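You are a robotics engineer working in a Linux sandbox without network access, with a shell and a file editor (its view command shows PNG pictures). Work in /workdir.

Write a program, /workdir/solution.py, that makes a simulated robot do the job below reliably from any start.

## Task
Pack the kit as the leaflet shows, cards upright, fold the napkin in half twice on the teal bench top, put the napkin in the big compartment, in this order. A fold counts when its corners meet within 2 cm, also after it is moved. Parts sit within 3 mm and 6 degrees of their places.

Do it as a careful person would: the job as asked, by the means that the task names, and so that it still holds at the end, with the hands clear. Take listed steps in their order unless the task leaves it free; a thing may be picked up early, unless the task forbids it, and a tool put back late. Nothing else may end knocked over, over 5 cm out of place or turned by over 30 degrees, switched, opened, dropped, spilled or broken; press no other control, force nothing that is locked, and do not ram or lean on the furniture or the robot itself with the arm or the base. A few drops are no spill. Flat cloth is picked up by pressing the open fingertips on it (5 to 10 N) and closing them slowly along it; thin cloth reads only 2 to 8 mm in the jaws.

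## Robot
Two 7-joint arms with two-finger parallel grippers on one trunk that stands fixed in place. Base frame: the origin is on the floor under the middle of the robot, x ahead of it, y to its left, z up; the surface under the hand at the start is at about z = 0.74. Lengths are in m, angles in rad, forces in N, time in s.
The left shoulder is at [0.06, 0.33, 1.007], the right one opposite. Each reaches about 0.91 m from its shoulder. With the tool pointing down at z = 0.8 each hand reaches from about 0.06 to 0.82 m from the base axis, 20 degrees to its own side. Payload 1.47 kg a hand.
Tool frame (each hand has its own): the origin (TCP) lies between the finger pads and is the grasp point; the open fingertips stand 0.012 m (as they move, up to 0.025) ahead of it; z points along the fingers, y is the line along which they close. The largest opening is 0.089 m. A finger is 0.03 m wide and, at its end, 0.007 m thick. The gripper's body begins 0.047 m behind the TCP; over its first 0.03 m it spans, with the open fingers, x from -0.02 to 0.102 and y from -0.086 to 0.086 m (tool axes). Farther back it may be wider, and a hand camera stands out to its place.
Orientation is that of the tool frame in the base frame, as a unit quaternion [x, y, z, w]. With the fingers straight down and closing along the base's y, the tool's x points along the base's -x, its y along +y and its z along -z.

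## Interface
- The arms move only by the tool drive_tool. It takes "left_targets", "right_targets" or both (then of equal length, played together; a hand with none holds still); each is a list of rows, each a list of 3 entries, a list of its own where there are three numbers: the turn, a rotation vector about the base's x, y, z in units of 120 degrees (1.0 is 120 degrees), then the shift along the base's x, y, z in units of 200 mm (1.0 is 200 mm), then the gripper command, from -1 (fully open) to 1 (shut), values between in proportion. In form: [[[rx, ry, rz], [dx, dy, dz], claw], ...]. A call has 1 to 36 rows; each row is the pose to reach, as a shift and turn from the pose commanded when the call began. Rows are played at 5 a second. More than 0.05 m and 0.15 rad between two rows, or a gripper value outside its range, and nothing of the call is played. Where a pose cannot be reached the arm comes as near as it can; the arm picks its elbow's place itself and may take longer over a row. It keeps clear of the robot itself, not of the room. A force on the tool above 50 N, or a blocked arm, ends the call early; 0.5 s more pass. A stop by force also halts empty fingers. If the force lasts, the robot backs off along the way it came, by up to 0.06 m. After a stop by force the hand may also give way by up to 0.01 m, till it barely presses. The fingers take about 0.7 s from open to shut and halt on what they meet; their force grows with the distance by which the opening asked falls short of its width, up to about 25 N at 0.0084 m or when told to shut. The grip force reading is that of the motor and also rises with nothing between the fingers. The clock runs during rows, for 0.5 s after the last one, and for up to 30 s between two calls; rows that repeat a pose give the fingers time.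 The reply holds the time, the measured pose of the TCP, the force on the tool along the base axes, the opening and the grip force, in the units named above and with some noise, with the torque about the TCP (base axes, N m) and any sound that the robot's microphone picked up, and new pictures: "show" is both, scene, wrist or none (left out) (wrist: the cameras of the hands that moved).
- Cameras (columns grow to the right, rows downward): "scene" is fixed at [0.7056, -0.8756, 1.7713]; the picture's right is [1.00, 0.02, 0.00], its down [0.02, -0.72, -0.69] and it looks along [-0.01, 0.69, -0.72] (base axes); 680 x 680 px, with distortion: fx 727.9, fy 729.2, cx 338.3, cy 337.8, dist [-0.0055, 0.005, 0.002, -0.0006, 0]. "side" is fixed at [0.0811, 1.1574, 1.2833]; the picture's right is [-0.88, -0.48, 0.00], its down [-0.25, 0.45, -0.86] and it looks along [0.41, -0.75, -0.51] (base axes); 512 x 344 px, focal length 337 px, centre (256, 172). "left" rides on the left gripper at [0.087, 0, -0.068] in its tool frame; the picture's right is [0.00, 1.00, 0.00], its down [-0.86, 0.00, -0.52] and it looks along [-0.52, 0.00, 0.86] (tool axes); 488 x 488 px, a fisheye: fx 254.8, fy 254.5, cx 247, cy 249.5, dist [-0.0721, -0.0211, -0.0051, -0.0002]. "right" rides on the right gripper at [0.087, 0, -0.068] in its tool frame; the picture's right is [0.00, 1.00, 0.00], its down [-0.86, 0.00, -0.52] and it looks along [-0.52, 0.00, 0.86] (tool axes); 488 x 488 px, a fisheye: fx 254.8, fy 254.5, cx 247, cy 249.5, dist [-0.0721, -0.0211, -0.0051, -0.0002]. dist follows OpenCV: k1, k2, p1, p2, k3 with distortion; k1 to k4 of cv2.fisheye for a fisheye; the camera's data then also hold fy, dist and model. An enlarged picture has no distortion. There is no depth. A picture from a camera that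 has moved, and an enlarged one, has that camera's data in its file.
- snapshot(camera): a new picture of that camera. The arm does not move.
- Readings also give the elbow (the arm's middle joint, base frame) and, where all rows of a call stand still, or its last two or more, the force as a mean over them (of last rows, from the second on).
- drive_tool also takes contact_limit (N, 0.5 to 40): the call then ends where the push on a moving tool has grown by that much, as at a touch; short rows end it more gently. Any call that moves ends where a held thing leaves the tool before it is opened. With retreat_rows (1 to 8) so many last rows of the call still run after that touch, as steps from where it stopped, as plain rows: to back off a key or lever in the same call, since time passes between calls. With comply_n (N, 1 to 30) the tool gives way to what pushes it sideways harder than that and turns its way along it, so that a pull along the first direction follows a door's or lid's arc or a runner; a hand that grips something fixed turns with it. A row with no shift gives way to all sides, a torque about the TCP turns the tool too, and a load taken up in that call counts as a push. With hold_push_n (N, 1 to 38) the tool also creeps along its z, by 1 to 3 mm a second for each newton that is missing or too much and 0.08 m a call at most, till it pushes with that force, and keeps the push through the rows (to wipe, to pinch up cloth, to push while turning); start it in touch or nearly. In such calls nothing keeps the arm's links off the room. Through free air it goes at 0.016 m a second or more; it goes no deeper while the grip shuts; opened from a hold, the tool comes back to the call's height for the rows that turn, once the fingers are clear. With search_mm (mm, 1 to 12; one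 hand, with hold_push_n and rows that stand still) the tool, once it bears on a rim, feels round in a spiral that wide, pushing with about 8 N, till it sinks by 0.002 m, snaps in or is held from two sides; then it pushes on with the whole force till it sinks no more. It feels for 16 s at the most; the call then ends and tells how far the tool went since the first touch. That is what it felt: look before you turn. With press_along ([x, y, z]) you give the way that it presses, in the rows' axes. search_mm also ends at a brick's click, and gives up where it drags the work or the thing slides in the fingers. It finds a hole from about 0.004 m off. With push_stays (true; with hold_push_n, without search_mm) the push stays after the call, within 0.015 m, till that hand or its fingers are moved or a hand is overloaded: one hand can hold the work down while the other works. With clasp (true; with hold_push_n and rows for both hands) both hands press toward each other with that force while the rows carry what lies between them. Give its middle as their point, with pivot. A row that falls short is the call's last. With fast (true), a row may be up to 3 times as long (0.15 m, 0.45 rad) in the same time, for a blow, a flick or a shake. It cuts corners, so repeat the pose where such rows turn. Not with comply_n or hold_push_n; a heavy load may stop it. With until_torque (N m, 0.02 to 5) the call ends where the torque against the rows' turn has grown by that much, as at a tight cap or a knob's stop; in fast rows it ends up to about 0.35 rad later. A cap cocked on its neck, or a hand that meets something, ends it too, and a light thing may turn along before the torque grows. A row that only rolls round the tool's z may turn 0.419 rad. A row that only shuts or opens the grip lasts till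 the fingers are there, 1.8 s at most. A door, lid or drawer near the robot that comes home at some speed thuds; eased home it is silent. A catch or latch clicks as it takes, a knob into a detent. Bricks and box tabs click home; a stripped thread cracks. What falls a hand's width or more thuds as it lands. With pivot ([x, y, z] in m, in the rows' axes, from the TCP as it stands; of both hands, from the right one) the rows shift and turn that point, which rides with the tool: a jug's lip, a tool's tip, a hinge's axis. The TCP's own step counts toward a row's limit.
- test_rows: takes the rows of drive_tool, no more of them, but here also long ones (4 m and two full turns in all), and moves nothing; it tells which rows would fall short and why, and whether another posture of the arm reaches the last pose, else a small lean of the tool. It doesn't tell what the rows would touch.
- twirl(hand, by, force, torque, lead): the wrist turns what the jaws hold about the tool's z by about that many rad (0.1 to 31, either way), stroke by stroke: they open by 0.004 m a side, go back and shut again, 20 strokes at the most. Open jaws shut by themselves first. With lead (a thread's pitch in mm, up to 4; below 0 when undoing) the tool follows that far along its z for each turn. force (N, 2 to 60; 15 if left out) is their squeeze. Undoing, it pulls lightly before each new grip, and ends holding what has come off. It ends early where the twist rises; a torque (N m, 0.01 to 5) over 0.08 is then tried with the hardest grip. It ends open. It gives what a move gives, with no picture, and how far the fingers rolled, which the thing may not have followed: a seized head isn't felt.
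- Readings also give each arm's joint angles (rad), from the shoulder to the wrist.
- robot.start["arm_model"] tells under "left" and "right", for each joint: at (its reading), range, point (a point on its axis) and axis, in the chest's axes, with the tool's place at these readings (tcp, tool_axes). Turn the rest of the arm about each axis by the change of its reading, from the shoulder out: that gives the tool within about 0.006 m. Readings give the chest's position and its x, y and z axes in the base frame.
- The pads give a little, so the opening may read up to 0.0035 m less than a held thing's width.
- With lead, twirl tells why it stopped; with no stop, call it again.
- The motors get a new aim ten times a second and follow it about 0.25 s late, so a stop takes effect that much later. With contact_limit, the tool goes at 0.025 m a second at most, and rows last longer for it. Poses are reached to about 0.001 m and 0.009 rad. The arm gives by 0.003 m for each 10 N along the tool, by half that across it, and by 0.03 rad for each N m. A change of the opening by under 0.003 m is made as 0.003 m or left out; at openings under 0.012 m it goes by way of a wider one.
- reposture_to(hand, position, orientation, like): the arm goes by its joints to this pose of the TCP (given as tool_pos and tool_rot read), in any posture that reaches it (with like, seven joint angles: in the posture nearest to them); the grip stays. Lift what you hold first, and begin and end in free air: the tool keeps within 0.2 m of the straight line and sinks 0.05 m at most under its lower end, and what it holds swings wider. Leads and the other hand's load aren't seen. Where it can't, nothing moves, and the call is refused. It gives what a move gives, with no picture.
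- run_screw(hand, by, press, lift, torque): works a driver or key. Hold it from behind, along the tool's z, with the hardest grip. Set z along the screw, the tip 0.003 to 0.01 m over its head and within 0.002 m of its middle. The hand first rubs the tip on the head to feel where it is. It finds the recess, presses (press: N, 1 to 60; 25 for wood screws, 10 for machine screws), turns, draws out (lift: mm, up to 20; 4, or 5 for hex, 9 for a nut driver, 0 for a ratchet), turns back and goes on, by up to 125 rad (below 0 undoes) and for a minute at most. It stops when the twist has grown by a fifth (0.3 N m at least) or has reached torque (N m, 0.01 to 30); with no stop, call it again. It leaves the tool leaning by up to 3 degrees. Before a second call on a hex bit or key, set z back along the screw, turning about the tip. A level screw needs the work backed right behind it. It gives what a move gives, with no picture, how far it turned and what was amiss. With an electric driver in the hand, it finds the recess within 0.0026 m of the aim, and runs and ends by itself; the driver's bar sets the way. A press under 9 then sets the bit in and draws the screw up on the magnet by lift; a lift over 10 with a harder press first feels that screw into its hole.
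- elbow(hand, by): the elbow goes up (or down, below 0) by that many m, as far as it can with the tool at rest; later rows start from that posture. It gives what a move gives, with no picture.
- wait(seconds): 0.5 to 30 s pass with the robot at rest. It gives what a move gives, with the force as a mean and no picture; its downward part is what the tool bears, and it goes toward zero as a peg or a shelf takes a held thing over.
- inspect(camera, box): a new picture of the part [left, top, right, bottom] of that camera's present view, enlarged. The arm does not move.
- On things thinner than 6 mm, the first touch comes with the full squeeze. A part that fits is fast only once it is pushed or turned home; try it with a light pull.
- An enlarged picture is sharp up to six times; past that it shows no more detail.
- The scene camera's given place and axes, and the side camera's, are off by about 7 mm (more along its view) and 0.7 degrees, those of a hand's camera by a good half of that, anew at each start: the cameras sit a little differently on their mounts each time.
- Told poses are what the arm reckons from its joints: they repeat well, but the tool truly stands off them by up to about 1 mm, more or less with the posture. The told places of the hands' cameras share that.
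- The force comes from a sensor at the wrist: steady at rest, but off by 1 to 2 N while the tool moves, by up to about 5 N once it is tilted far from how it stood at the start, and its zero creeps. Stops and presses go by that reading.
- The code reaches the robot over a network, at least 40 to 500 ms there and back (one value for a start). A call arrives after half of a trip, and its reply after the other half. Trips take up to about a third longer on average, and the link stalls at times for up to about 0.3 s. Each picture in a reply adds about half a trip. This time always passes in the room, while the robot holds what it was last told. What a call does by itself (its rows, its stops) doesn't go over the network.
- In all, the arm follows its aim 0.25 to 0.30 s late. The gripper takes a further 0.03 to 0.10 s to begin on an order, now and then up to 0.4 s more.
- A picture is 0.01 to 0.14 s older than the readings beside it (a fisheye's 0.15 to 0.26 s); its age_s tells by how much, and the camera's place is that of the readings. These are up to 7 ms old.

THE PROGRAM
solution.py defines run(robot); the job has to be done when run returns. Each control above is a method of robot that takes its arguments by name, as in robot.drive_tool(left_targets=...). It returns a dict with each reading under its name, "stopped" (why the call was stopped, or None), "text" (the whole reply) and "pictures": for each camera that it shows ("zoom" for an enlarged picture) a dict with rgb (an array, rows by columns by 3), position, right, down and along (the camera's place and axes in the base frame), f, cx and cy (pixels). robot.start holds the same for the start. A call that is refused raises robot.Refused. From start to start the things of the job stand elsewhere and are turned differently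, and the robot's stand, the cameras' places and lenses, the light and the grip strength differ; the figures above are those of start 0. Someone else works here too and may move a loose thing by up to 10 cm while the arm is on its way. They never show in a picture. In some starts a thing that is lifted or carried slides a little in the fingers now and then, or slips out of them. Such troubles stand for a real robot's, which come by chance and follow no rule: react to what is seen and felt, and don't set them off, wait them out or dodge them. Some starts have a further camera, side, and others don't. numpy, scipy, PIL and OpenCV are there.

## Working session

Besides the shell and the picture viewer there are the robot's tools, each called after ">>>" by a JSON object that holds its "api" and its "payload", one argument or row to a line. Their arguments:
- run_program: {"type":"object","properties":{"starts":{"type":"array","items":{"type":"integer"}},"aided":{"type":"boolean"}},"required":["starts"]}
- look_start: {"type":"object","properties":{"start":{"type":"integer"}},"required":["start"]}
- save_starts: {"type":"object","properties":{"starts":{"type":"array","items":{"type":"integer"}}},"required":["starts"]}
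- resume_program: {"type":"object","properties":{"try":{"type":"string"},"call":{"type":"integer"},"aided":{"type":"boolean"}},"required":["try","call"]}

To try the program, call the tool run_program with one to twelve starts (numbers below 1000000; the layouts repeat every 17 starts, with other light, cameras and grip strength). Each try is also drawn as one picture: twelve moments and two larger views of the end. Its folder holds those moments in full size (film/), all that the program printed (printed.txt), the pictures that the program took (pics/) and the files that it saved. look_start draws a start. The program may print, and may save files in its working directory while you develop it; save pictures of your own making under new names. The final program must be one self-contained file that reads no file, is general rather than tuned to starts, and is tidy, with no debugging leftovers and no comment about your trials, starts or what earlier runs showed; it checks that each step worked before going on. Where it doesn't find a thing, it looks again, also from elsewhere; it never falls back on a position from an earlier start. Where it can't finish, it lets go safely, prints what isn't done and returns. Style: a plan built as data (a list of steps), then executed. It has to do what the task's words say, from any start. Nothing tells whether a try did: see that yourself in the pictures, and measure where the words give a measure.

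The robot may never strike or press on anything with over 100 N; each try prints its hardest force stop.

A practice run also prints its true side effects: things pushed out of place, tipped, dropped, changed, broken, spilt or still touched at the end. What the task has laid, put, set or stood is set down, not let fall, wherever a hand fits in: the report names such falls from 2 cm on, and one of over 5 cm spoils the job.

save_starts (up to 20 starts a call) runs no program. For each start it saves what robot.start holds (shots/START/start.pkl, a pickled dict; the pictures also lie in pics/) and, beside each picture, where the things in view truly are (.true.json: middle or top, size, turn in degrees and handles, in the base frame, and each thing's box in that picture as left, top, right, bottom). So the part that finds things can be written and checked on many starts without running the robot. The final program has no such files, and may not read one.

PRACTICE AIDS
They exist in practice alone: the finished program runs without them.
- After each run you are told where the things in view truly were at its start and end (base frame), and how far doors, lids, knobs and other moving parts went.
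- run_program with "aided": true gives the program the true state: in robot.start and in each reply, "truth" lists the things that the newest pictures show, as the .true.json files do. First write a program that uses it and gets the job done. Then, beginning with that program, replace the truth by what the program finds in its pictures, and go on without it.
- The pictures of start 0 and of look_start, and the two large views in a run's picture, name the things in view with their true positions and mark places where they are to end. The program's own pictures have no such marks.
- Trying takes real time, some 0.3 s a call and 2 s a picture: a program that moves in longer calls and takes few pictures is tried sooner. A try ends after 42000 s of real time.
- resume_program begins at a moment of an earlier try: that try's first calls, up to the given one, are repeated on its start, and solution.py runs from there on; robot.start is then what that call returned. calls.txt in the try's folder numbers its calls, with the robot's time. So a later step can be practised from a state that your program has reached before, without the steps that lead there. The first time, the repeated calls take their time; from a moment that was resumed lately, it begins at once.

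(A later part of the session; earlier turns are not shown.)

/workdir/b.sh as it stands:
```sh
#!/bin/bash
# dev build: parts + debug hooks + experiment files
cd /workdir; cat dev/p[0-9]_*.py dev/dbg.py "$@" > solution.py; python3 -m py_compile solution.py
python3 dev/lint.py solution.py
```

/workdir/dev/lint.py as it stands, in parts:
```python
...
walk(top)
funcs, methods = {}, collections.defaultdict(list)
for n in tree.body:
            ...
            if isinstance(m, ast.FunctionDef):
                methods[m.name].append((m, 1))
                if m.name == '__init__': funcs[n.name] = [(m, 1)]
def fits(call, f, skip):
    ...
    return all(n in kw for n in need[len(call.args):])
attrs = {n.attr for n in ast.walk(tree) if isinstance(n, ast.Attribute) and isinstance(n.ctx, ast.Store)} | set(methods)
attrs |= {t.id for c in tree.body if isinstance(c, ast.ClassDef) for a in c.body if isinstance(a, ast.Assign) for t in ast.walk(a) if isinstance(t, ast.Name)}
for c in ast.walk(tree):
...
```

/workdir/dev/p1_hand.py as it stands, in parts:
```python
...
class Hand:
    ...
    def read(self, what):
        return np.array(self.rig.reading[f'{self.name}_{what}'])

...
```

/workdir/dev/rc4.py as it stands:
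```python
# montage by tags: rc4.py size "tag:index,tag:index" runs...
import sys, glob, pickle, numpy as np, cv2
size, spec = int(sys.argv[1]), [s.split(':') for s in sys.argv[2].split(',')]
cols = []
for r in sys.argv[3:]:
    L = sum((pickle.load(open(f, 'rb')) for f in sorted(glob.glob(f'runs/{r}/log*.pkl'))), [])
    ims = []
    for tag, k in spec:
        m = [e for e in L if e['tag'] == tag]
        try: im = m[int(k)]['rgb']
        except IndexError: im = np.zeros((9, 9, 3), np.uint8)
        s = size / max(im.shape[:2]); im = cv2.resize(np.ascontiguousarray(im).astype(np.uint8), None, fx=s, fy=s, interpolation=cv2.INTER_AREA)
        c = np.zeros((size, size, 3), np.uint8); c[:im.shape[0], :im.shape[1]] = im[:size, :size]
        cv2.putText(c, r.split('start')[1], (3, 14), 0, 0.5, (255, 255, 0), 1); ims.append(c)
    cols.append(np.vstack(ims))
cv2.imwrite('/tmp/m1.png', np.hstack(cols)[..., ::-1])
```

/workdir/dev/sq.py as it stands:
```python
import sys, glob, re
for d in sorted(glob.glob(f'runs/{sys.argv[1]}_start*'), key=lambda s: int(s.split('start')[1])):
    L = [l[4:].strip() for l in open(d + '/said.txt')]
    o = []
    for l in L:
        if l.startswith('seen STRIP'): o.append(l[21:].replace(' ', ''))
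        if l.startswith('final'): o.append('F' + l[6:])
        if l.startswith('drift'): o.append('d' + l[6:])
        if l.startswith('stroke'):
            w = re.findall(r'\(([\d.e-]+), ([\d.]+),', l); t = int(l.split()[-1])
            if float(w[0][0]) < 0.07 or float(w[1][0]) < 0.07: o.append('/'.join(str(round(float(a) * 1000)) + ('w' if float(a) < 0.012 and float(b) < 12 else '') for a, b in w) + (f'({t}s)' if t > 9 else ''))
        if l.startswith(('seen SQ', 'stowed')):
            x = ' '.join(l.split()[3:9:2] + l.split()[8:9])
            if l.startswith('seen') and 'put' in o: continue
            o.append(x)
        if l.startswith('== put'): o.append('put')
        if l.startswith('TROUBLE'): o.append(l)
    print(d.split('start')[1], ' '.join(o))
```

```bash
cd /workdir && cat dev/p8_fold.py
```

```text
# ---------------------------------------------------------------- handling cloth

WIDE = 0.087                                 # the opening for gathering the most cloth
LEAD = {'left': -0.004, 'right': -0.0015}    # where the strip is taken, from its middle, as laying it shifts the halves


def stroke(rig, start, end, force, way=0 * UP):
    """Presses the fingertips on the cloth and slowly shuts or opens them; given a way, only the finger on that side moves.

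    The hands quiver a little, so that no row waits for the fingers and friction does not halt them.
    """
    narrow, wide = sorted((start, end))
    ramp = [*np.linspace(wide, max(wide - 0.016, narrow, 0.0135), 5), *np.arange(wide - 0.022, max(narrow, 0.0135), -0.006), narrow]
    widths = [start] * 6 + (ramp if start > end else ramp[::-1]) + [end] * (1 if narrow else 3)
    steps = [upright((width - start) / 2 * way + 0.6 * (fingertip(width) - fingertip(start)) * UP,
                     0.003 * (-1) ** k * (4 < k < len(ramp) + 5)) for k, width in enumerate(widths)]
    t0 = rig.reading['clock']  # dev
    dev_stopped = rig.play({hand: [Pose(hand.pose.p + step.p, step.R @ hand.pose.R) for step in steps] for hand in rig.hands},
             {hand: [claw_for(width) for width in widths] for hand in rig.hands}, hold_push_n=force, press_along=[0, 0, -1])
    say(" stroke", dev_stopped, [(h.width, float(h.read('finger_force')), float(h.read('contact_force')[2])) for h in rig.hands], round(rig.reading['clock'] - t0))


def gather(rig, start, end, force, way=0 * UP):
    """Gathers a pleat in each hand, and eases the hands off the cloth."""
    stroke(rig, start, end, force, way)
    rig.move({hand: [hand.pose + 0.007 * UP] for hand in rig.hands}, hold=2)
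    say('pinch', [(h.name, h.width, float(h.read('finger_force'))) for h in rig.hands])


def open_toward(rig, way, opening):
    """Opens the hands so that only the finger on this side moves."""
    widths = {hand: np.linspace(max(hand.width, 0.0135), opening, int(opening / 0.008)) for hand in rig.hands}
    rig.play({hand: [hand.pose + (width - hand.width) / 2 * way for width in widths[hand]] for hand in widths},
             {hand: [claw_for(width) for width in widths[hand]] for hand in widths})


def pinch(rig, opening, force):
    """Takes a pleat of a single layer in each hand, pressing harder if one of them comes up empty."""
    poses = {hand: hand.pose for hand in rig.hands}
    for more in range(3):
        gather(rig, opening, 0, force + more)
        if all(hand.width > 0.001 for hand in poses):
            return
        rig.grip(rig.hands, opening)
        rig.move({hand: [pose] for hand, pose in poses.items()})
    raise Trouble('the napkin cannot be pinched')


def pinch_middle(rig, along):
    """Gathers the strip's middle till its bend stands above the pads, which would else squeeze the inner layer out.

    The hands are centred by sight between the strokes. Gives the length gathered from each half.
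    """
    def offsets():
        return np.nan_to_num([cloth_middle(hand.look(), -0.019, 0.16) @ along + LEAD[hand.name] for hand in rig.hands])

    poses, gathered = {hand: hand.pose + -fingertip(WIDE) * UP for hand in rig.hands}, (WIDE - 0.016) / 2
    gather(rig, WIDE, 0.016, 11)
    for before, wide, narrow in ((0.016, 0.05, 0.016), (0.016, LAST, 0), (0.006, 0.03, 0)):
        rig.grip(rig.hands, wide)
        for tries_left in (2, 1, 0):
            rig.move({hand: [hand.pose.at_height(pose.p[2] + 0.03), pose + 0.03 * UP, pose + fingertip(wide) * UP]
                      for hand, pose in poses.items()}, hold=3)
            shifts = offsets()
            say(' centre', shifts * 1000)
            if not tries_left or abs(shifts).max() < 0.0015:
                break
            poses = {hand: poses[hand] + shift * along for hand, shift in zip(rig.hands, shifts)}
        peek(rig, 'centred', along)
        gather(rig, wide, narrow, 11)
        gathered += (wide - before) / 2
        if not narrow:
            shifts = offsets()
            say(' final', shifts * 1000)
            peek(rig, 'pinched', -np.cross(UP, pair_frame(rig).R[:, 0]))
            if abs(shifts.mean() - 0.001) < 0.0042:
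                break
    return gathered


def let_go(rig, way, opening, wipe):
    """Opens the fingers ahead, wipes the pleat over with the finger behind it, and lifts the hands."""
    steps = [(share * opening, 0.0) for share in (0.35, 0.7, 1, 1)] + [(opening, share) for share in (0.3, 0.6, 1)]
    paths = {hand: [hand.pose + (width / 2 * (way + abs(hand.pose.R[2, 1]) * UP) + share * (wipe * way + 0.008 * UP))
                    for width, share in steps] for hand in rig.hands}
    rig.play(paths, {hand: [claw_for(width) for width, _ in steps] for hand in rig.hands})
    rig.move({hand: [hand.arm.eased(hand.pose + 0.1 * UP)] for hand in rig.hands})


def tip_frame(hand):
    return upright(hand.pose([0, 0, fingertip(hand.width)]), hand.pose.yaw)


def pair_frame(rig):
    """A frame between the fingertips of both hands, with x from the right to the left one."""
    right, left = tip_frame(rig.right).p, tip_frame(rig.left).p
    return upright((right + left) / 2, bearing(left - right))


def pull_taut(rig):
    """Draws the hands apart till the cloth between them pulls."""
    way = pair_frame(rig).R[:, 0]
    rig.move({hand: [hand.arm.eased(hand.pose + 0.023 * UP)] for hand in rig.hands}, pace=0.02, hold=1)
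    for step in [0.012] + [0.002] * 9:
        rig.move({hand: [hand.arm.eased(hand.pose + step * hand.side * way)] for hand in rig.hands}, hold=2)
        pull = -(rig.left.read('contact_force') - rig.right.read('contact_force')) @ way / 2
        if pull > 1.5:
            break
    say('taut', round(norm(rig.left.pose.p - rig.right.pose.p), 4), round(pull, 2))


def carry_cloth(rig, grips, start, frames, pace):
    stopped = rig.carry(grips, between(start, frames, pace))
    if stopped or any(hand.width < 0.001 for hand in grips):
        raise Trouble(f'the napkin cannot be carried: {stopped or "it slipped"}')


def hang_and_lay(rig, drop, end, way, rolls, run_up):
    """Lifts the cloth till it hangs by so much from both hands, and draws it out flat along the way till they are at the end.

    Over the run-up they sink but slowly, so that the hems trail. They lean along the way by the rolls:
    by the first while the cloth hangs, by the second at the end.
    """
    def rolled(frame, angle):
        return Pose(frame.p, turn(angle * np.cross(UP, way)) @ frame.R)

    frame = pair_frame(rig)
    grips = {hand: frame.inv() @ hand.pose for hand in rig.hands}
    low = rolled(end, rolls[0]) + ((drop - 0.01) * (UP - way) - 0.015 * way)
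    top = low + (0.045 * UP - run_up * way)
    end = rolled(end, rolls[1]) + 0.007 * np.sin(rolls[1]) * UP
    carry_cloth(rig, grips, frame, [frame.at_height(top.p[2])] + [top] * 6, 0.03)
    peek(rig, 'hang', way)
    carry_cloth(rig, grips, top, [low, end + (0.016 * UP - 0.02 * way), end], 0.02)
    peek(rig, 'laid', way)


# ---------------------------------------------------------------- folding

class Folder:
    """Keeps track of the napkin, folds it beside the box and draws it into the big compartment."""

    def __init__(self, rig, packer):
        self.rig, self.packer = rig, packer
        self.cloth, self.size = None, None
        self.hand, self.level = rig.left, 0.0      # the hand that looks at it, and the height of what it lies on

    @property
    def wall(self):
        """The y of the box's left side at its widest."""
        return self.packer.box([[-0.18, 0.118, 0], [0.18, 0.118, 0]])[:, 1].max()

    def see(self, near, height):
        """Looks down on the napkin, first over the given point and then round it."""
        hand = self.hand
        self.rig.other(hand).park()
        hand.grip(OPEN)
        spots = [near + np.array(shift) for shift in ([0, 0, 0], [0, 0.15, 0], [-0.15, -0.15, 0], [0.1, 0, 0])]
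        for _ in range(7):
            spot = np.clip(spots.pop(0), [0.36, -0.3, BENCH], [0.7, 0.65, BENCH])
            hand.go(hand.arm.eased(overhead(spot, 0, height)), hold=3)
            view = hand.look()
            self.cloth = find_cloth(view, self.level + 0.002)
            if self.cloth:
                pixels = view.project(self.cloth.outline)
                if view.inside(pixels, 12).all() and not sample(cv2.dilate(gripper_mask(view), np.ones((9, 9))), pixels).any():
                    peek(self, 'seen', view)
                    return
                spots.insert(0, self.cloth.frame.p)
                height = min(0.48, height + 0.03)
            if not spots:
                break
        raise Trouble('the napkin is not to be seen whole')

    def touch_down(self, spots, opening, layers):
        """Brings each hand's open fingertips just over its spot (point, yaw, tilt), unless the napkin has been moved."""
        poses = {hand: tips_at(point + (self.level + 0.003 + 0.0015 * layers) * UP, yaw, tilt, opening) for hand, (point, yaw, tilt) in spots.items()}
        middle = np.mean([pose.p for pose in poses.values()], 0)
        for hand, pose in poses.items():
            hand.grip(opening)
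            apart = (pose.p - middle) * max(0, 0.14 / (norm(pose.p - middle) + 1e-9) - 1)
            hand.go(hand.arm.eased(pose + (0.07 * UP + apart)), hold=2)
        if not self.cloth.lies_in(self.hand.look()):
            self.see(self.cloth.frame.p, 0.4)
            raise Moved('the napkin does not stay where it is')
        self.rig.move({hand: [pose + 0.02 * UP, pose] for hand, pose in poses.items()}, pace=0.025)

    def slide(self, point, yaw, layers, start, goal):
        """Presses the left hand's open fingertips on a point of the cloth, and slides it along from one frame to another."""
        hand = self.rig.left
        self.touch_down({hand: (point, yaw, 0.0)}, 0.08, layers)
        path = between(hand.pose, [goal @ start.inv() @ hand.pose], 0.02, 0.25)
        hand.play([hand.pose] * 6 + path, hold_push_n=3, press_along=[0, 0, -1])
        hand.move(hand.pose + 0.04 * UP)

    def confirm(self, angle, shares):
        """Makes sure that the napkin's sides along and across the heading are these shares of its full size."""
        excess = self.cloth.sides(angle) - self.size * np.array(shares)[:, None]
        say('excess', excess.ravel() * 1000)
        if abs(excess).max() > 0.025:
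            raise Trouble('the napkin does not lie neatly folded')

    def find(self):
        self.see(self.packer.box([0, 0.36, 0]), 0.4)
        self.size = 1.03 * self.cloth.sides(0).mean()

    def side_spots(self):
        right, left = self.cloth.line(np.pi / 2, 0.5, 0.02)
        yaw = bearing(left - right)
        return {self.rig.right: (right, yaw, rad(4)), self.rig.left: (left, yaw, 0.0)}

    def spots_across(self, right, left):
        """Spots for two hands close together, which stand back to back."""
        yaw = bearing(left - right)
        return {self.rig.right: (right, yaw + np.pi, -rad(2)), self.rig.left: (left, yaw, 0.0)}

    def draw_near(self):
        """Slides the napkin toward the robot by its near edge, till the right hand reaches the middle of its side."""
        for _ in range(3):
            point, far = self.cloth.line(0, 0.5, 0.03)
            start, goal = upright(point, bearing(far - point)), upright([0.31, self.wall + 0.18, BENCH])
            if self.rig.right.arm.spare(tips_at(*self.side_spots()[self.rig.right], 0)) > 0.012:
                return
            self.slide(point, start.yaw, 1, start, goal)
            self.see(goal([0.13, 0, 0]), 0.4)
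        raise Trouble('the napkin cannot be drawn within reach')

    def fold_first(self):
        """Lifts the napkin by the middles of two sides, and lays it down as a strip."""
        self.draw_near()
        rig, half = self.rig, self.cloth.sides(np.pi / 2)[1].mean() / 2
        self.touch_down(self.side_spots(), 0.036, 1)
        pinch(rig, 0.036, 7.5)
        pull_taut(rig)
        strip = upright([0.43, min(self.wall + 0.25, 0.335), BENCH + 0.005], rad(30))
        way = -strip.R[:, 1]
        hang_and_lay(rig, half - 0.014, strip + half / 2 * way, way, (rad(22), rad(10)), 0.05)
        let_go(rig, way, 0.04, 0.025)
        self.see(strip.p, 0.34)
        self.confirm(rad(30), (1, 0.5))

    def fold_second(self):
        """Lifts the strip by its middle, and lays it down as a square."""
        rig, half, along = self.rig, self.cloth.sides(rad(120))[1].mean() / 2, self.cloth.facing(rad(30)).R[:, 0]
        self.touch_down(self.spots_across(*self.cloth.line(rad(120), 0.5, 0.018) + np.outer([LEAD['right'], LEAD['left']], along)), WIDE, 2)
        gathered = pinch_middle(rig, along)
        crease = upright([0.475, self.wall + 0.115, BENCH + 0.006], np.pi / 2)
        way = -crease.R[:, 1]
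        hang_and_lay(rig, half - gathered + 0.008, crease, way, (rad(35), rad(30)), 0.085)
        let_go(rig, way, 0.085, 0.04)
        self.see(crease.p, 0.28)
        self.confirm(0, (0.5, 0.5))

    def stow(self):
        """Lifts the napkin by a tall pleat, stands that in the box, and draws it out flat by the hems."""
        rig, box, way = self.rig, self.packer.box, self.cloth.facing(0).R[:, 0]
        shares = 1 - (TAIL + WIDE / 2) / self.cloth.sides(np.pi / 2)[1, ::-1, None]
        self.touch_down(self.spots_across(*self.cloth.line(np.pi / 2, shares, 0.02)), WIDE, 4)
        way = -pair_frame(rig).R[:, 1]
        poses = {hand: hand.pose + ((0.056 - WIDE) / 2 * way + (fingertip(0.056) - fingertip(WIDE)) * UP) for hand in rig.hands}
        gather(rig, WIDE, 0.018, 12, way)
        peek(rig, 'gathered', way)
        rig.move({hand: [hand.pose + 0.015 * UP] for hand in poses})
        open_toward(rig, way, 0.056)
        rig.move({hand: [pose + 0.015 * UP, pose] for hand, pose in poses.items()})
        gather(rig, 0.056, 0, 7, way)
        peek(rig, 'pinched', way)
        last = pair_frame(rig)
        grips = {hand: last.inv() @ hand.pose for hand in rig.hands}
        for leg in PATH:
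            frames = [last.at_height(BENCH + 0.1)] * (leg is PATH[0])
            frames += [box @ Pose([x, 0, FLOOR + z], turn([0, -rad(roll), 0]) @ turn([0, 0, np.pi / 2])) for x, z, roll in leg]
            carry_cloth(rig, grips, last, frames, 0.018)
            last = frames[-1]
            peek(rig, 'leg', box.R[:, 0])
        back = -box.R[:, 0]
        open_toward(rig, back, 0.018)
        stroke(rig, 0.018, 0.085, 3, back)
        peek(rig, 'spread', box.R[:, 0])
        tips = pair_frame(rig) + 0.049 * back
        frames = between(tips, [tips.nudged([0, 0.005, 0, -0.15, 0, 0]), tips.nudged([0, 0.032, 0, -0.15, 0, 0])], 0.008)
        rig.play({hand: [frame @ tips.inv() @ hand.pose for frame in frames] for hand in rig.hands}, {}, hold_push_n=3, press_along=[0, 0, -1])
        peek(rig, 'drawn', box.R[:, 0])
        rig.move({hand: [hand.arm.eased(hand.pose + 0.1 * UP)] for hand in rig.hands})
        self.level = FLOOR
        self.see(box(BAY), 0.26)
        peek(self, 'stowed', self.hand.look())
        say('sides', self.cloth.sides(box.yaw).ravel() * 1000)
        if abs(box.inv()(self.cloth.outline) - BAY)[:, :2].max() > 0.11 or self.cloth.sides(box.yaw).min() < 0.3 * self.size:
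            raise Trouble('the napkin does not lie flat in the big compartment')
TAIL = 0.04
PATH = [[(-0.06, 0.094, 0)], [(-0.06, 0.055, -15), (-0.02, 0.022, -15), (0.007, 0.008, 0)]]
LAST = 0.04
```

```bash
cd /workdir && python3 - <<'E'
s=open('dev/lint.py').read()
s=s.replace("""                methods[m.name].append((m, 1))
""","""                if not any('property' in ast.unparse(d) for d in m.decorator_list): methods[m.name].append((m, 1))
                else: props.add(m.name)
""").replace("funcs, methods = {}, collections.defaultdict(list)","funcs, methods, props = {}, collections.defaultdict(list), set()").replace("| set(methods)\n","| set(methods) | props\n")
open('dev/lint.py','w').write(s)
E
./b.sh dev/pk.py dev/full.py dev/nap_only.py; cat dev/nap_only.py dev/full.py dev/pk.py dev/dbg.py
```

```text
SKIP = ('pack', 'find the parts')
SHOTS = ('gathered', 'pinched', 'leg', 'spread', 'drawn')
def C(rig): return np.array(things(rig.reading)['napkin']['own_corners'])
def has(rig): return 'truth' in rig.reading and 'napkin' in things(rig.reading)
def rectify(v, f, w, h, cell=0.0005, z=0.002):
    xs = np.arange(-w / 2, w / 2, cell); ys = np.arange(h / 2, -h / 2, -cell)
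    return sample(v.rgb, v.project(f(np.stack([*np.meshgrid(xs, ys), np.full((len(ys), len(xs)), z)], -1))))
def state(rig, tag, along, across=None):
    if not has(rig): return
    c = C(rig); across = -np.cross(UP, along) if across is None else across; ints = lambda v: str((np.array(v) * 1000).round().astype(int).tolist()).replace(' ', '')
    pairs = [norm(c[i] - c[j]) for i in range(4) for j in range(i)]
    if min(pairs) > 0.2: return say(tag, 'open', ints(c[:, :2]))
    if max(pairs) > 0.2:
        a = unit((c[0] + c[3] - c[1] - c[2]) * [1, 1, 0]); b = -UP if tag == 'hang' else np.cross(UP, a)
        return say(tag, 'STRIP lower-top A', ints([(c[3] - c[0]) @ a, (c[3] - c[0]) @ b]), 'B', ints([(c[2] - c[1]) @ a, (c[2] - c[1]) @ b]))
    d = (c - c[1])[[2, 3, 0]]
    say(tag, 'SQUARE along', ints(d @ along), 'across', ints(d @ across), 'MAX', round(max(pairs) * 1000), things(rig.reading)['napkin']['lies_open'], round(rig.reading['clock']))
def peek(who, tag, what):
    if isinstance(who, Rig):
        if tag in SHOTS:
            h = min(who.hands, key=lambda h: h.pose.p[2] - 0.02 * h.side); TAG[0] = 'p'; h.look(h.pose(corners([0.01, -0.045, -0.01], [0.025, 0.045, 0.045])), pad=5); TAG[0] = ''
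        return state(who, tag, -UP if tag == 'hang' else -what, np.cross(UP, what))
    if tag == 'stowed':
        LOG.append(dict(rgb=rectify(what, who.packer.box @ Pose(BAY), 0.24, 0.24), tag='rect')); return state(who.rig, tag, -who.packer.box.R[:, 0])
    f = who.cloth.facing(rad(25)); big = who.cloth.sides(0).max() > 0.2
    LOG.append(dict(rgb=rectify(what, f, 0.38 if big else 0.22, 0.38 if who.cloth.sides(0).min() > 0.2 else 0.22), tag='rect'))
    x = f.R[:, 0]
    if has(who.rig) and not big:
        d = C(who.rig).mean(0) - f.p; x = max([-f.R[:, 0], f.R[:, 1]], key=lambda a: d @ a - np.cross(UP, a) @ d)
    state(who.rig, tag, x)
def aftermath(rig):
    rig.note(rig.robot.wait(seconds=2))
    r = rig.note(rig.robot.snapshot(camera='scene')); LOG.append(dict(rgb=r['pictures']['scene']['rgb'], tag='scene'))
SKIP = ()
def run(robot):
    rig = Rig(robot); packer = Packer(rig); folder = Folder(rig, packer); failed = False
    try:
        for name, action, arguments in make_plan(rig, packer, folder):
            if name.startswith(SKIP) or failed and name.startswith('pack'): continue
            say('==', name, round(rig.reading['clock']))
            try: carry_out(action, arguments)
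            except (Trouble, robot.Refused) as e:
                print('TROUBLE', name, e); say('TROUBLE', e); aftermath(rig); rig.withdraw(); failed = True
                if not name.startswith('pack'): break
            if name.startswith('calibrate'): say('fix', str([(h.fix * 1000).round(3).tolist() for h in rig.hands]), str(packer.box.p.round(4).tolist()), str(round(packer.box.yaw, 4)))
        pass
    finally: dump()

SHOTS = ('tipped', 'pinched', 'ironed', 'landed')
CAMS = {}
def zoom(rig, point, half=0.16, cam='scene', tag='z'):
    d = rig.robot.snapshot(camera=cam)['pictures'][cam] if cam not in CAMS else CAMS[cam]; CAMS[cam] = d
    v = View(d); px = v.project(np.array(point)); h = half * v.f[0] / norm(np.array(point) - v.eye.p)
    b = np.clip([px - h, px + h], 0, np.array(d['rgb'].shape[1::-1])).ravel().astype(int).tolist()
    try: r = rig.robot.inspect(camera=cam, box=b); LOG.append(dict(rgb=r['pictures']['zoom']['rgb'], tag=tag))
    except rig.robot.Refused: pass
TN={'divider':'box divider','garlic bulb':'garlic bulb','salt pot':'salt pot','vinegar bottle':'vinegar bottle','tamper':'wooden tamper','dill jar':'dill seed jar','mustard jar':'mustard seed jar','chilli jar':'chilli flake jar','peppercorn jar':'peppercorn jar','gift card':'gift card','price ticket':'kit price ticket'}
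SAID = []
def say(*a):
    f = lambda v: f'{v:.4f}' if isinstance(v, float) and 0 < abs(v) < 0.01 else f'{v:.2f}' if isinstance(v, float) else np.array2string(v, precision=1, floatmode='fixed', separator=',').replace(' ', '') if isinstance(v, np.ndarray) else str(v)
    SAID.append(f'{len(LOG):3d} ' + ' '.join(map(f, a))); open('said.txt', 'w').write('\n'.join(SAID) + '\n')
def probe(pk, part, hand, held):
    r = pk.rig.reading
    if hand is None:
        if 'truth' in r and TN[part.name] in things(r): t = things(r)[TN[part.name]]; say('  true-placed', (np.array(t['centre']) - part.pose([0, 0, part.height / 2])) * 1000, 'tilt', t['tilt'])
        return
    LOG[-1]['held'] = (held.p, held.R); LOG[-1]['part'] = part.name
    if 'truth' in r and TN[part.name] in things(r):
        t = things(r)[TN[part.name]]; c = (hand.pose @ held)([0, 0, part.height / 2])
        say('  true-believed', (np.array(t['centre']) - c) * 1000, 'tilt', t['tilt'])

def aftermath(pk):
    rig = pk.rig; rig.note(rig.robot.wait(seconds=2))
    for h in rig.hands: h.look()
    r = rig.note(rig.robot.snapshot(camera='scene')); LOG.append(dict(rgb=r['pictures']['scene']['rgb'], tag='scene'))


# ---- dev only
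import pickle
LOG = []
TAG = ['']
_look = Hand.look
def look(self, *a, **k):
    v = _look(self, *a, **k)
    import sys
    LOG.append(dict(rgb=v.rgb, tag=TAG[0] or sys._getframe(1).f_code.co_name, hand=self.name, told=(v.told.p, v.told.R), tcp=(v.tcp.p, v.tcp.R), f=v.f, c=v.c, model=v.model, k=v.k,
                    width=v.width, fix=self.fix.copy(), truth=self.rig.reading.get('truth'), joints=self.read('joint angles'), meas=(self.pose.p, self.pose.R), clock=self.rig.reading.get('clock')))
    return v
Hand.look = look
def dump():
    for k in range(0, len(LOG), 35): pickle.dump(LOG[k:k + 35], open(f'log{k // 35:02d}.pkl', 'wb'))
def things(r): return {t['name']: t for t in (r['truth']['things'] if isinstance(r['truth'], dict) else r['truth'])}
np.set_printoptions(precision=4, suppress=True, linewidth=160)
```

>>> {"api": "run_program", "payload": {
  "starts": [50,55,67,68,69,73,74],
  "aided": true
}}

```text
start 50: the program ran to its end; ended at 335 s after 203 calls; force stops 0; side effects: none; picture: runs/085_start50/film.png
truly, at the start (base frame, m): gift box middle [0.621, -0.134, 0.758], turned -94.0 degrees; dill seed jar middle [0.443, -0.386, 0.773], turned 58.0 degrees; mustard seed jar middle [0.481, -0.544, 0.773], turned 55.0 degrees; chilli flake jar middle [0.851, -0.415, 0.773], turned 173.0 degrees; peppercorn jar middle [0.49, -0.447, 0.773], turned 52.0 degrees; garlic bulb middle [0.681, -0.391, 0.766], turned 88.0 degrees; salt pot middle [0.313, -0.372, 0.769], turned 44.0 degrees; vinegar bottle middle [0.824, -0.316, 0.793], turned -100.0 degrees; wooden tamper middle [0.642, -0.473, 0.785], turned 61.0 degrees; box divider middle [0.528, -0.31, 0.767], turned 1.0 degrees; gift card middle [0.698, -0.305, 0.773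], turned 1.0 degrees; kit price ticket middle [0.743, -0.399, 0.769], turned -82.0 degrees; napkin middle [0.617, 0.219, 0.742], its own corners [[0.451, 0.359, 0.741], [0.478, 0.054, 0.741], [0.784, 0.075, 0.741], [0.756, 0.389, 0.741]], 93% lying open; teal bench top top [0.613, -0.01, 0.74], turned -90.0 degrees; big compartment top [0.565, -0.13, 0.746], turned -94.0 degrees; cup tread middle [0.488, -0.91, 0.746], turned -90.0 degrees
truly, at the end (base frame, m): gift box middle [0.621, -0.134, 0.758], turned -94.0 degrees; dill seed jar middle [0.443, -0.386, 0.773], turned 58.0 degrees; mustard seed jar middle [0.481, -0.544, 0.773], turned 55.0 degrees; chilli flake jar middle [0.851, -0.415, 0.773], turned 173.0 degrees; peppercorn jar middle [0.49, -0.447, 0.773], turned 52.0 degrees; garlic bulb middle [0.681, -0.391, 0.766], turned 88.0 degrees; salt pot middle [0.313, -0.372, 0.769], turned 44.0 degrees; vinegar bottle middle [0.824, -0.316, 0.793], turned -100.0 degrees; wooden tamper middle [0.642, -0.473, 0.785], turned 61.0 degrees; box divider middle [0.528, -0.31, 0.767], turned 1.0 degrees; gift card middle [0.698, -0.305, 0.773], turned 1.0 degrees; kit price ticket middle [0.743, -0.399, 0.769], turned -82.0 degrees; napkin middle [0.546, -0.129, 0.755], its own corners [[0.513, -0.055, 0.747], [0.496, -0.044, 0.753], [0.49, -0.047, 0.754], [0.501, -0.069, 0.747]], 22% lying open; teal bench top top [0.613, -0.01, 0.74], turned -90.0 degrees; big compartment top [0.565, -0.13, 0.746], turned -94.0 degrees; cup tread middle [0.488, -0.91, 0.746], turned -90.0 degrees

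start 55: the program ran to its end; ended at 307 s after 204 calls; force stops 0; side effects: none; picture: runs/085_start55/film.png
truly, at the start (base frame, m): gift box middle [0.631, -0.161, 0.758], turned -90.0 degrees; dill seed jar middle [0.597, -0.43, 0.773], turned 55.0 degrees; mustard seed jar middle [0.303, -0.295, 0.773], turned -2.0 degrees; chilli flake jar middle [0.916, -0.206, 0.773], turned -141.0 degrees; peppercorn jar middle [0.402, -0.322, 0.773], turned 72.0 degrees; garlic bulb middle [0.419, -0.427, 0.766], turned -168.0 degrees; salt pot middle [0.703, -0.442, 0.769], turned 52.0 degrees; vinegar bottle middle [0.656, -0.549, 0.793], turned -92.0 degrees; wooden tamper middle [0.495, -0.56, 0.785], turned 176.0 degrees; box divider middle [0.576, -0.321, 0.767], turned 1.0 degrees; gift card middle [0.746, -0.319, 0.773], turned 1.0 degrees; kit price ticket middle [0.822, -0.39, 0.769], turned -72.0 degrees; napkin middle [0.563, 0.199, 0.742], its own corners [[0.405, 0.349, 0.741], [0.414, 0.043, 0.741], [0.721, 0.045, 0.741], [0.712, 0.36, 0.741]], 92% lying open; teal bench top top [0.613, -0.01, 0.74], turned -90.0 degrees; big compartment top [0.575, -0.161, 0.746], turned -90.0 degrees; divider rack middle [0.631, -0.321, 0.748], turned 1.0 degrees
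truly, at the end (base frame, m): gift box middle [0.631, -0.161, 0.758], turned -90.0 degrees; dill seed jar middle [0.597, -0.43, 0.773], turned 55.0 degrees; mustard seed jar middle [0.303, -0.295, 0.773], turned -2.0 degrees; chilli flake jar middle [0.916, -0.206, 0.773], turned -141.0 degrees; peppercorn jar middle [0.402, -0.322, 0.773], turned 72.0 degrees; garlic bulb middle [0.419, -0.427, 0.766], turned -168.0 degrees; salt pot middle [0.703, -0.442, 0.769], turned 52.0 degrees; vinegar bottle middle [0.656, -0.549, 0.793], turned -92.0 degrees; wooden tamper middle [0.495, -0.56, 0.785], turned 176.0 degrees; box divider middle [0.576, -0.321, 0.767], turned 1.0 degrees; gift card middle [0.746, -0.319, 0.773], turned 1.0 degrees; kit price ticket middle [0.822, -0.39, 0.769], turned -72.0 degrees; napkin middle [0.57, -0.153, 0.75], its own corners [[0.49, -0.079, 0.747], [0.497, -0.082, 0.75], [0.489, -0.088, 0.749], [0.491, -0.08, 0.748]], 25% lying open; teal bench top top [0.613, -0.01, 0.74], turned -90.0 degrees; big compartment top [0.575, -0.161, 0.746], turned -90.0 degrees; cup tread middle [0.488, -0.91, 0.746], turned -90.0 degrees

start 67: the program ran to its end; ended at 356 s after 205 calls; force stops 0; side effects: none; picture: runs/085_start67/film.png
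truly, at the start (base frame, m): gift box middle [0.621, -0.134, 0.758], turned -94.0 degrees; dill seed jar middle [0.443, -0.386, 0.773], turned 58.0 degrees; mustard seed jar middle [0.481, -0.544, 0.773], turned 55.0 degrees; chilli flake jar middle [0.851, -0.415, 0.773], turned 173.0 degrees; peppercorn jar middle [0.49, -0.447, 0.773], turned 52.0 degrees; garlic bulb middle [0.681, -0.391, 0.766], turned 88.0 degrees; salt pot middle [0.313, -0.372, 0.769], turned 44.0 degrees; vinegar bottle middle [0.824, -0.316, 0.793], turned -100.0 degrees; wooden tamper middle [0.642, -0.473, 0.785], turned 61.0 degrees; box divider middle [0.528, -0.31, 0.767], turned 1.0 degrees; gift card middle [0.698, -0.305, 0.773], turned 1.0 degrees; kit price ticket middle [0.743, -0.399, 0.769], turned -82.0 degrees; napkin middle [0.617, 0.219, 0.742], its own corners [[0.451, 0.359, 0.741], [0.478, 0.054, 0.741], [0.784, 0.075, 0.741], [0.756, 0.389, 0.741]], 93% lying open; teal bench top top [0.613, -0.01, 0.74], turned -90.0 degrees; big compartment top [0.565, -0.13, 0.746], turned -94.0 degrees; divider rack middle [0.583, -0.308, 0.748], turned 1.0 degrees
truly, at the end (base frame, m): gift box middle [0.621, -0.134, 0.758], turned -94.0 degrees; dill seed jar middle [0.443, -0.386, 0.773], turned 58.0 degrees; mustard seed jar middle [0.481, -0.544, 0.773], turned 55.0 degrees; chilli flake jar middle [0.851, -0.415, 0.773], turned 173.0 degrees; peppercorn jar middle [0.49, -0.447, 0.773], turned 52.0 degrees; garlic bulb middle [0.681, -0.391, 0.766], turned 88.0 degrees; salt pot middle [0.313, -0.372, 0.769], turned 44.0 degrees; vinegar bottle middle [0.824, -0.316, 0.793], turned -100.0 degrees; wooden tamper middle [0.642, -0.473, 0.785], turned 61.0 degrees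; box divider middle [0.528, -0.31, 0.767], turned 1.0 degrees; gift card middle [0.698, -0.305, 0.773], turned 1.0 degrees; kit price ticket middle [0.743, -0.399, 0.769], turned -82.0 degrees; napkin middle [0.558, -0.125, 0.753], its own corners [[0.494, -0.045, 0.747], [0.512, -0.042, 0.75], [0.506, -0.04, 0.748], [0.494, -0.047, 0.747]], 21% lying open; teal bench top top [0.613, -0.01, 0.74], turned -90.0 degrees; big compartment top [0.565, -0.13, 0.746], turned -94.0 degrees; cup tread middle [0.488, -0.91, 0.746], turned -90.0 degrees

start 68: the program ran to its end; ended at 359 s after 220 calls; force stops 0; side effects: none; picture: runs/085_start68/film.png
truly, at the start (base frame, m): gift box middle [0.646, 0.064, 0.758], turned -89.0 degrees; dill seed jar middle [0.852, -0.324, 0.773], turned 113.0 degrees; mustard seed jar middle [0.646, -0.213, 0.773], turned -30.0 degrees; chilli flake jar middle [0.744, -0.319, 0.773], turned -59.0 degrees; peppercorn jar middle [0.513, -0.295, 0.773], turned 111.0 degrees; garlic bulb middle [0.748, -0.182, 0.766], turned 120.0 degrees; salt pot middle [0.579, -0.267, 0.769], turned -10.0 degrees; vinegar bottle middle [0.74, -0.253, 0.793], turned 151.0 degrees; wooden tamper middle [0.379, -0.115, 0.785], turned -33.0 degrees; box divider middle [0.63, -0.123, 0.767], turned 0.0 degrees; gift card middle [0.8, -0.122, 0.773], turned 0.0 degrees; kit price ticket middle [0.899, -0.119, 0.769], turned -76.0 degrees; napkin middle [0.617, 0.405, 0.742], its own corners [[0.417, 0.49, 0.741], [0.532, 0.207, 0.741], [0.819, 0.317, 0.741], [0.699, 0.609, 0.741]], 93% lying open; teal bench top top [0.663, 0.19, 0.74], turned -90.0 degrees; big compartment top [0.59, 0.063, 0.746], turned -89.0 degrees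; cup tread middle [0.538, -0.71, 0.746], turned -90.0 degrees
truly, at the end (base frame, m): gift box middle [0.646, 0.064, 0.758], turned -89.0 degrees; dill seed jar middle [0.852, -0.324, 0.773], turned 113.0 degrees; mustard seed jar middle [0.646, -0.213, 0.773], turned -30.0 degrees; chilli flake jar middle [0.744, -0.319, 0.773], turned -59.0 degrees; peppercorn jar middle [0.513, -0.295, 0.773], turned 111.0 degrees; garlic bulb middle [0.748, -0.182, 0.766], turned 120.0 degrees; salt pot middle [0.579, -0.267, 0.769], turned -10.0 degrees; vinegar bottle middle [0.74, -0.253, 0.793], turned 151.0 degrees; wooden tamper middle [0.379, -0.115, 0.785], turned -33.0 degrees; box divider middle [0.63, -0.123, 0.767], turned 0.0 degrees; gift card middle [0.8, -0.122, 0.773], turned 0.0 degrees; kit price ticket middle [0.899, -0.119, 0.769], turned -76.0 degrees; napkin middle [0.588, 0.061, 0.753], its own corners [[0.511, 0.129, 0.747], [0.524, 0.139, 0.749], [0.521, 0.137, 0.748], [0.509, 0.126, 0.748]], 22% lying open; teal bench top top [0.663, 0.19, 0.74], turned -90.0 degrees; big compartment top [0.59, 0.063, 0.746], turned -89.0 degrees; cup tread middle [0.538, -0.71, 0.746], turned -90.0 degrees

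start 69: the program ran to its end; ended at 331 s after 217 calls; force stops 0; side effects: none; picture: runs/085_start69/film.png
truly, at the start (base frame, m): gift box middle [0.61, -0.001, 0.758], turned -91.0 degrees; dill seed jar middle [0.83, -0.345, 0.773], turned 126.0 degrees; mustard seed jar middle [0.333, -0.166, 0.773], turned 85.0 degrees; chilli flake jar middle [0.607, -0.228, 0.773], turned -103.0 degrees; peppercorn jar middle [0.505, -0.236, 0.773], turned 97.0 degrees; garlic bulb middle [0.425, -0.362, 0.766], turned -34.0 degrees; salt pot middle [0.545, -0.326, 0.769], turned -143.0 degrees; vinegar bottle middle [0.655, -0.311, 0.793], turned 87.0 degrees; wooden tamper middle [0.759, -0.345, 0.785], turned -44.0 degrees; box divider middle [0.639, -0.154, 0.767], turned 0.0 degrees; gift card middle [0.809, -0.154, 0.773], turned 0.0 degrees; kit price ticket middle [0.71, -0.23, 0.769], turned -117.0 degrees; napkin middle [0.607, 0.375, 0.742], its own corners [[0.41, 0.469, 0.741], [0.513, 0.181, 0.741], [0.805, 0.278, 0.741], [0.699, 0.575, 0.741]], 92% lying open; teal bench top top [0.613, 0.14, 0.74], turned -90.0 degrees; big compartment top [0.554, -0.001, 0.746], turned -91.0 degrees; cup tread middle [0.488, -0.76, 0.746], turned -90.0 degrees
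truly, at the end (base frame, m): gift box middle [0.61, -0.001, 0.758], turned -91.0 degrees; dill seed jar middle [0.83, -0.345, 0.773], turned 126.0 degrees; mustard seed jar middle [0.333, -0.166, 0.773], turned 85.0 degrees; chilli flake jar middle [0.607, -0.228, 0.773], turned -103.0 degrees; peppercorn jar middle [0.505, -0.236, 0.773], turned 97.0 degrees; garlic bulb middle [0.425, -0.362, 0.766], turned -34.0 degrees; salt pot middle [0.545, -0.326, 0.769], turned -143.0 degrees; vinegar bottle middle [0.655, -0.311, 0.793], turned 87.0 degrees; wooden tamper middle [0.759, -0.345, 0.785], turned -44.0 degrees; box divider middle [0.639, -0.154, 0.767], turned 0.0 degrees; gift card middle [0.809, -0.154, 0.773], turned 0.0 degrees; kit price ticket middle [0.71, -0.23, 0.769], turned -117.0 degrees; napkin middle [0.545, 0.001, 0.752], its own corners [[0.48, 0.083, 0.747], [0.481, 0.075, 0.749], [0.476, 0.071, 0.749], [0.478, 0.08, 0.747]], 22% lying open; teal bench top top [0.613, 0.14, 0.74], turned -90.0 degrees; big compartment top [0.554, -0.001, 0.746], turned -91.0 degrees; cup tread middle [0.488, -0.76, 0.746], turned -90.0 degrees

start 73: the program ran to its end; ended at 312 s after 179 calls; force stops 0; side effects: none; picture: runs/085_start73/film.png
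truly, at the start (base frame, m): gift box middle [0.574, -0.039, 0.758], turned -84.0 degrees; dill seed jar middle [0.405, -0.261, 0.773], turned 38.0 degrees; mustard seed jar middle [0.468, -0.295, 0.773], turned 16.0 degrees; chilli flake jar middle [0.883, -0.318, 0.773], turned -31.0 degrees; peppercorn jar middle [0.678, -0.428, 0.773], turned 133.0 degrees; garlic bulb middle [0.609, -0.289, 0.766], turned -140.0 degrees; salt pot middle [0.714, -0.364, 0.769], turned -67.0 degrees; vinegar bottle middle [0.514, -0.371, 0.793], turned 132.0 degrees; wooden tamper middle [0.534, -0.297, 0.785], turned -97.0 degrees; box divider middle [0.569, -0.213, 0.767], turned 2.0 degrees; gift card middle [0.739, -0.208, 0.773], turned 2.0 degrees; kit price ticket middle [0.818, -0.291, 0.769], turned -69.0 degrees; napkin middle [0.607, 0.343, 0.742], its own corners [[0.428, 0.467, 0.741], [0.483, 0.167, 0.741], [0.787, 0.216, 0.741], [0.729, 0.525, 0.741]], 92% lying open; teal bench top top [0.613, 0.09, 0.74], turned -90.0 degrees; big compartment top [0.518, -0.044, 0.746], turned -84.0 degrees; cup tread middle [0.488, -0.81, 0.746], turned -90.0 degrees
truly, at the end (base frame, m): gift box middle [0.574, -0.039, 0.758], turned -84.0 degrees; dill seed jar middle [0.405, -0.261, 0.773], turned 38.0 degrees; mustard seed jar middle [0.468, -0.295, 0.773], turned 16.0 degrees; chilli flake jar middle [0.883, -0.318, 0.773], turned -31.0 degrees; peppercorn jar middle [0.678, -0.428, 0.773], turned 133.0 degrees; garlic bulb middle [0.609, -0.289, 0.766], turned -140.0 degrees; salt pot middle [0.714, -0.364, 0.769], turned -67.0 degrees; vinegar bottle middle [0.514, -0.371, 0.793], turned 132.0 degrees; wooden tamper middle [0.534, -0.297, 0.785], turned -97.0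 degrees; box divider middle [0.569, -0.213, 0.767], turned 2.0 degrees; gift card middle [0.739, -0.208, 0.773], turned 2.0 degrees; kit price ticket middle [0.818, -0.291, 0.769], turned -69.0 degrees; napkin middle [0.44, 0.221, 0.744], its own corners [[0.379, 0.304, 0.741], [0.396, 0.319, 0.742], [0.395, 0.32, 0.741], [0.374, 0.301, 0.741]], 25% lying open; teal bench top top [0.613, 0.09, 0.74], turned -90.0 degrees; big compartment top [0.518, -0.044, 0.746], turned -84.0 degrees; cup tread middle [0.488, -0.81, 0.746], turned -90.0 degrees
TROUBLE fold the napkin again the napkin does not lie neatly folded

start 74: the program ran to its end; ended at 376 s after 223 calls; force stops 0; side effects: none; picture: runs/085_start74/film.png
truly, at the start (base frame, m): gift box middle [0.583, -0.058, 0.758], turned -88.0 degrees; dill seed jar middle [0.415, -0.346, 0.773], turned 85.0 degrees; mustard seed jar middle [0.558, -0.281, 0.773], turned 135.0 degrees; chilli flake jar middle [0.852, -0.201, 0.773], turned -104.0 degrees; peppercorn jar middle [0.643, -0.349, 0.773], turned 100.0 degrees; garlic bulb middle [0.716, -0.377, 0.766], turned 59.0 degrees; salt pot middle [0.292, -0.299, 0.769], turned -120.0 degrees; vinegar bottle middle [0.54, -0.346, 0.793], turned -172.0 degrees; wooden tamper middle [0.341, -0.135, 0.785], turned 136.0 degrees; box divider middle [0.584, -0.217, 0.767], turned 0.0 degrees; gift card middle [0.754, -0.216, 0.773], turned 0.0 degrees; kit price ticket middle [0.841, -0.297, 0.769], turned -97.0 degrees; napkin middle [0.631, 0.345, 0.742], its own corners [[0.456, 0.475, 0.741], [0.501, 0.172, 0.741], [0.806, 0.211, 0.741], [0.759, 0.523, 0.741]], 92% lying open; teal bench top top [0.613, 0.09, 0.74], turned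 -90.0 degrees; big compartment top [0.527, -0.06, 0.746], turned -88.0 degrees; cup tread middle [0.488, -0.81, 0.746], turned -90.0 degrees
truly, at the end (base frame, m): gift box middle [0.583, -0.058, 0.758], turned -88.0 degrees; dill seed jar middle [0.415, -0.346, 0.773], turned 85.0 degrees; mustard seed jar middle [0.558, -0.281, 0.773], turned 135.0 degrees; chilli flake jar middle [0.852, -0.201, 0.773], turned -104.0 degrees; peppercorn jar middle [0.643, -0.349, 0.773], turned 100.0 degrees; garlic bulb middle [0.716, -0.377, 0.766], turned 59.0 degrees; salt pot middle [0.292, -0.299, 0.769], turned -120.0 degrees; vinegar bottle middle [0.54, -0.346, 0.793], turned -172.0 degrees; wooden tamper middle [0.341, -0.135, 0.785], turned 136.0 degrees; box divider middle [0.584, -0.217, 0.767], turned 0.0 degrees; gift card middle [0.754, -0.216, 0.773], turned 0.0 degrees; kit price ticket middle [0.841, -0.297, 0.769], turned -97.0 degrees; napkin middle [0.506, -0.059, 0.751], its own corners [[0.424, 0.007, 0.747], [0.444, 0.019, 0.749], [0.435, 0.015, 0.749], [0.423, 0.005, 0.747]], 23% lying open; teal bench top top [0.613, 0.09, 0.74], turned -90.0 degrees; big compartment top [0.527, -0.06, 0.746], turned -88.0 degrees; cup tread middle [0.488, -0.81, 0.746], turned -90.0 degrees
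```

```bash
cd /workdir; python3 dev/sq.py 085; cat runs/085_start50/said.txt | tail -32
```

```text
50 4w/3w A[-6,-1]B[-7,-5] 15/16 15/16 4/3w F[-0.5,-4.2] [9,15,11] [-5,-10,-3] 18 0.25 put 18/18 10/7 [6,-7,-18] [-3,-25,-10] 26 0.22
55 2/2 A[-6,-1]B[-8,-7] 15/15 16/16 6/3 F[2.2,2.5] [14,11,9] [-8,1,3] 16 0.25 put 19/18 8/11 [8,6,7] [-6,2,3] 10 0.25
67 3w/2 A[-5,-1]B[-6,-5] 15/16 14/14 11/7w F[1.0,-1.7] [14,18,15] [-7,-13,-8] 22 0.26 put 17/17 9/8 [6,18,18] [2,-6,-4] 19 0.21
68 2w/2 A[-6,0]B[-7,-6] 15/16 14/14 4/3 F[1.2,2.2] [14,23,21] [-8,-16,-12] 28 0.26 put 17/16 12/12 [3,15,13] [-2,-13,-10] 20 0.22
69 2/4w A[-6,-1]B[-7,-8] 16/16 15/16 5/4w F[-1.3,4.5] [14,6,4] [-7,3,6] 16 0.26 put 19/17 10/9 [5,3,1] [-4,5,8] 13 0.22
73 2/2 A[-5,-1]B[-3,2] 16/16 16/16 11/8 F[2.2,2.2] [1,17,13] [1,-23,-19] 28 0.25 TROUBLE the napkin does not lie neatly folded
74 2/2 A[-4,0]B[-5,-1] 16/16 14/15 11/3 F[0.5,-0.3] [10,14,10] [-2,-10,-7] 17 0.26 put 18/17 5/9 [9,21,20] [-4,-13,-11] 25 0.23
 25   ends [118.5,111.0]
 26   ends [131.5,134.0]
 26  centre [-0.3,-0.3]
 26 centred STRIP lower-top A [-3,-2] B [-6,-2]
 26  stroke None [(0.0036, 27.1, 12.6), (0.0031, 11.4, 12.1)] 4
 26 pinch [('left', 0.0036, 27.2), ('right', 0.0031, 11.0)]
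 27   ends [101.5,94.5]
 28   ends [122.0,116.5]
 28  final [-0.5,-4.2]
 29 pinched SQUARE along [8,-165,-166] across [-1,-3,-1] MAX 174 0.34 211
 29 hang SQUARE along [13,22,17] across [-5,-8,-2] MAX 24 0.08 216
 29 laid SQUARE along [9,16,11] across [-3,-7,-1] MAX 18 0.21 220
 31 seen SQUARE along [9,15,11] across [-5,-10,-3] MAX 18 0.25 242
 31 excess [-9.7,-6.5,5.4,-1.5]
 31 == put the napkin in the big compartment 242
 31  UNWIND left True [-56.0,-19.0,59.0,119.0,17.0,72.0,74.0] [9.0,-9.0,2.0,120.0,0.0,70.0,88.0]
 32  lies 0 0
 32  stroke None [(0.018, 2.2, 12.8), (0.018, 1.5, 12.3)] 5
 32 pinch [('left', 0.0173, 0.6), ('right', 0.0175, 0.4)]
 33 gathered SQUARE along [4,11,7] across [0,-4,2] MAX 12 0.14 274
 33  stroke None [(0.0103, 25.1, 6.7), (0.0067, 18.6, 6.1)] 4
 33 pinch [('left', 0.0103, 25.5), ('right', 0.0067, 19.2)]
 34 pinched SQUARE along [11,16,10] across [-5,-6,1] MAX 17 0.14 286
 35 leg SQUARE along [-3,-13,-15] across [-7,-13,-8] MAX 36 0.06 292
 36 leg SQUARE along [12,0,-12] across [-3,-26,-17] MAX 31 0.12 296
 36  stroke None [(0.0852, 1.0, 2.6), (0.0847, 0.9, 2.5)] 5
 37 spread SQUARE along [6,-7,-18] across [-4,-24,-10] MAX 26 0.21 302
 38 drawn SQUARE along [6,-7,-18] across [-4,-25,-11] MAX 26 0.21 306
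 40 seen SQUARE along [6,-7,-18] across [-3,-24,-10] MAX 26 0.22 324
 42 stowed SQUARE along [6,-7,-18] across [-3,-25,-10] MAX 26 0.22 324
 42 sides [119.1,119.2,158.0,158.7]
 42 == take the hands away 324
```

```bash
cd /workdir && python3 dev/rc4.py 240 "rect:-3,p:-5,p:-3,p:-2,p:-1,rect:-1" runs/085_start50 runs/085_start55 runs/085_start67 runs/085_start68 runs/085_start69 runs/085_start74
```

```text
(no output)
```

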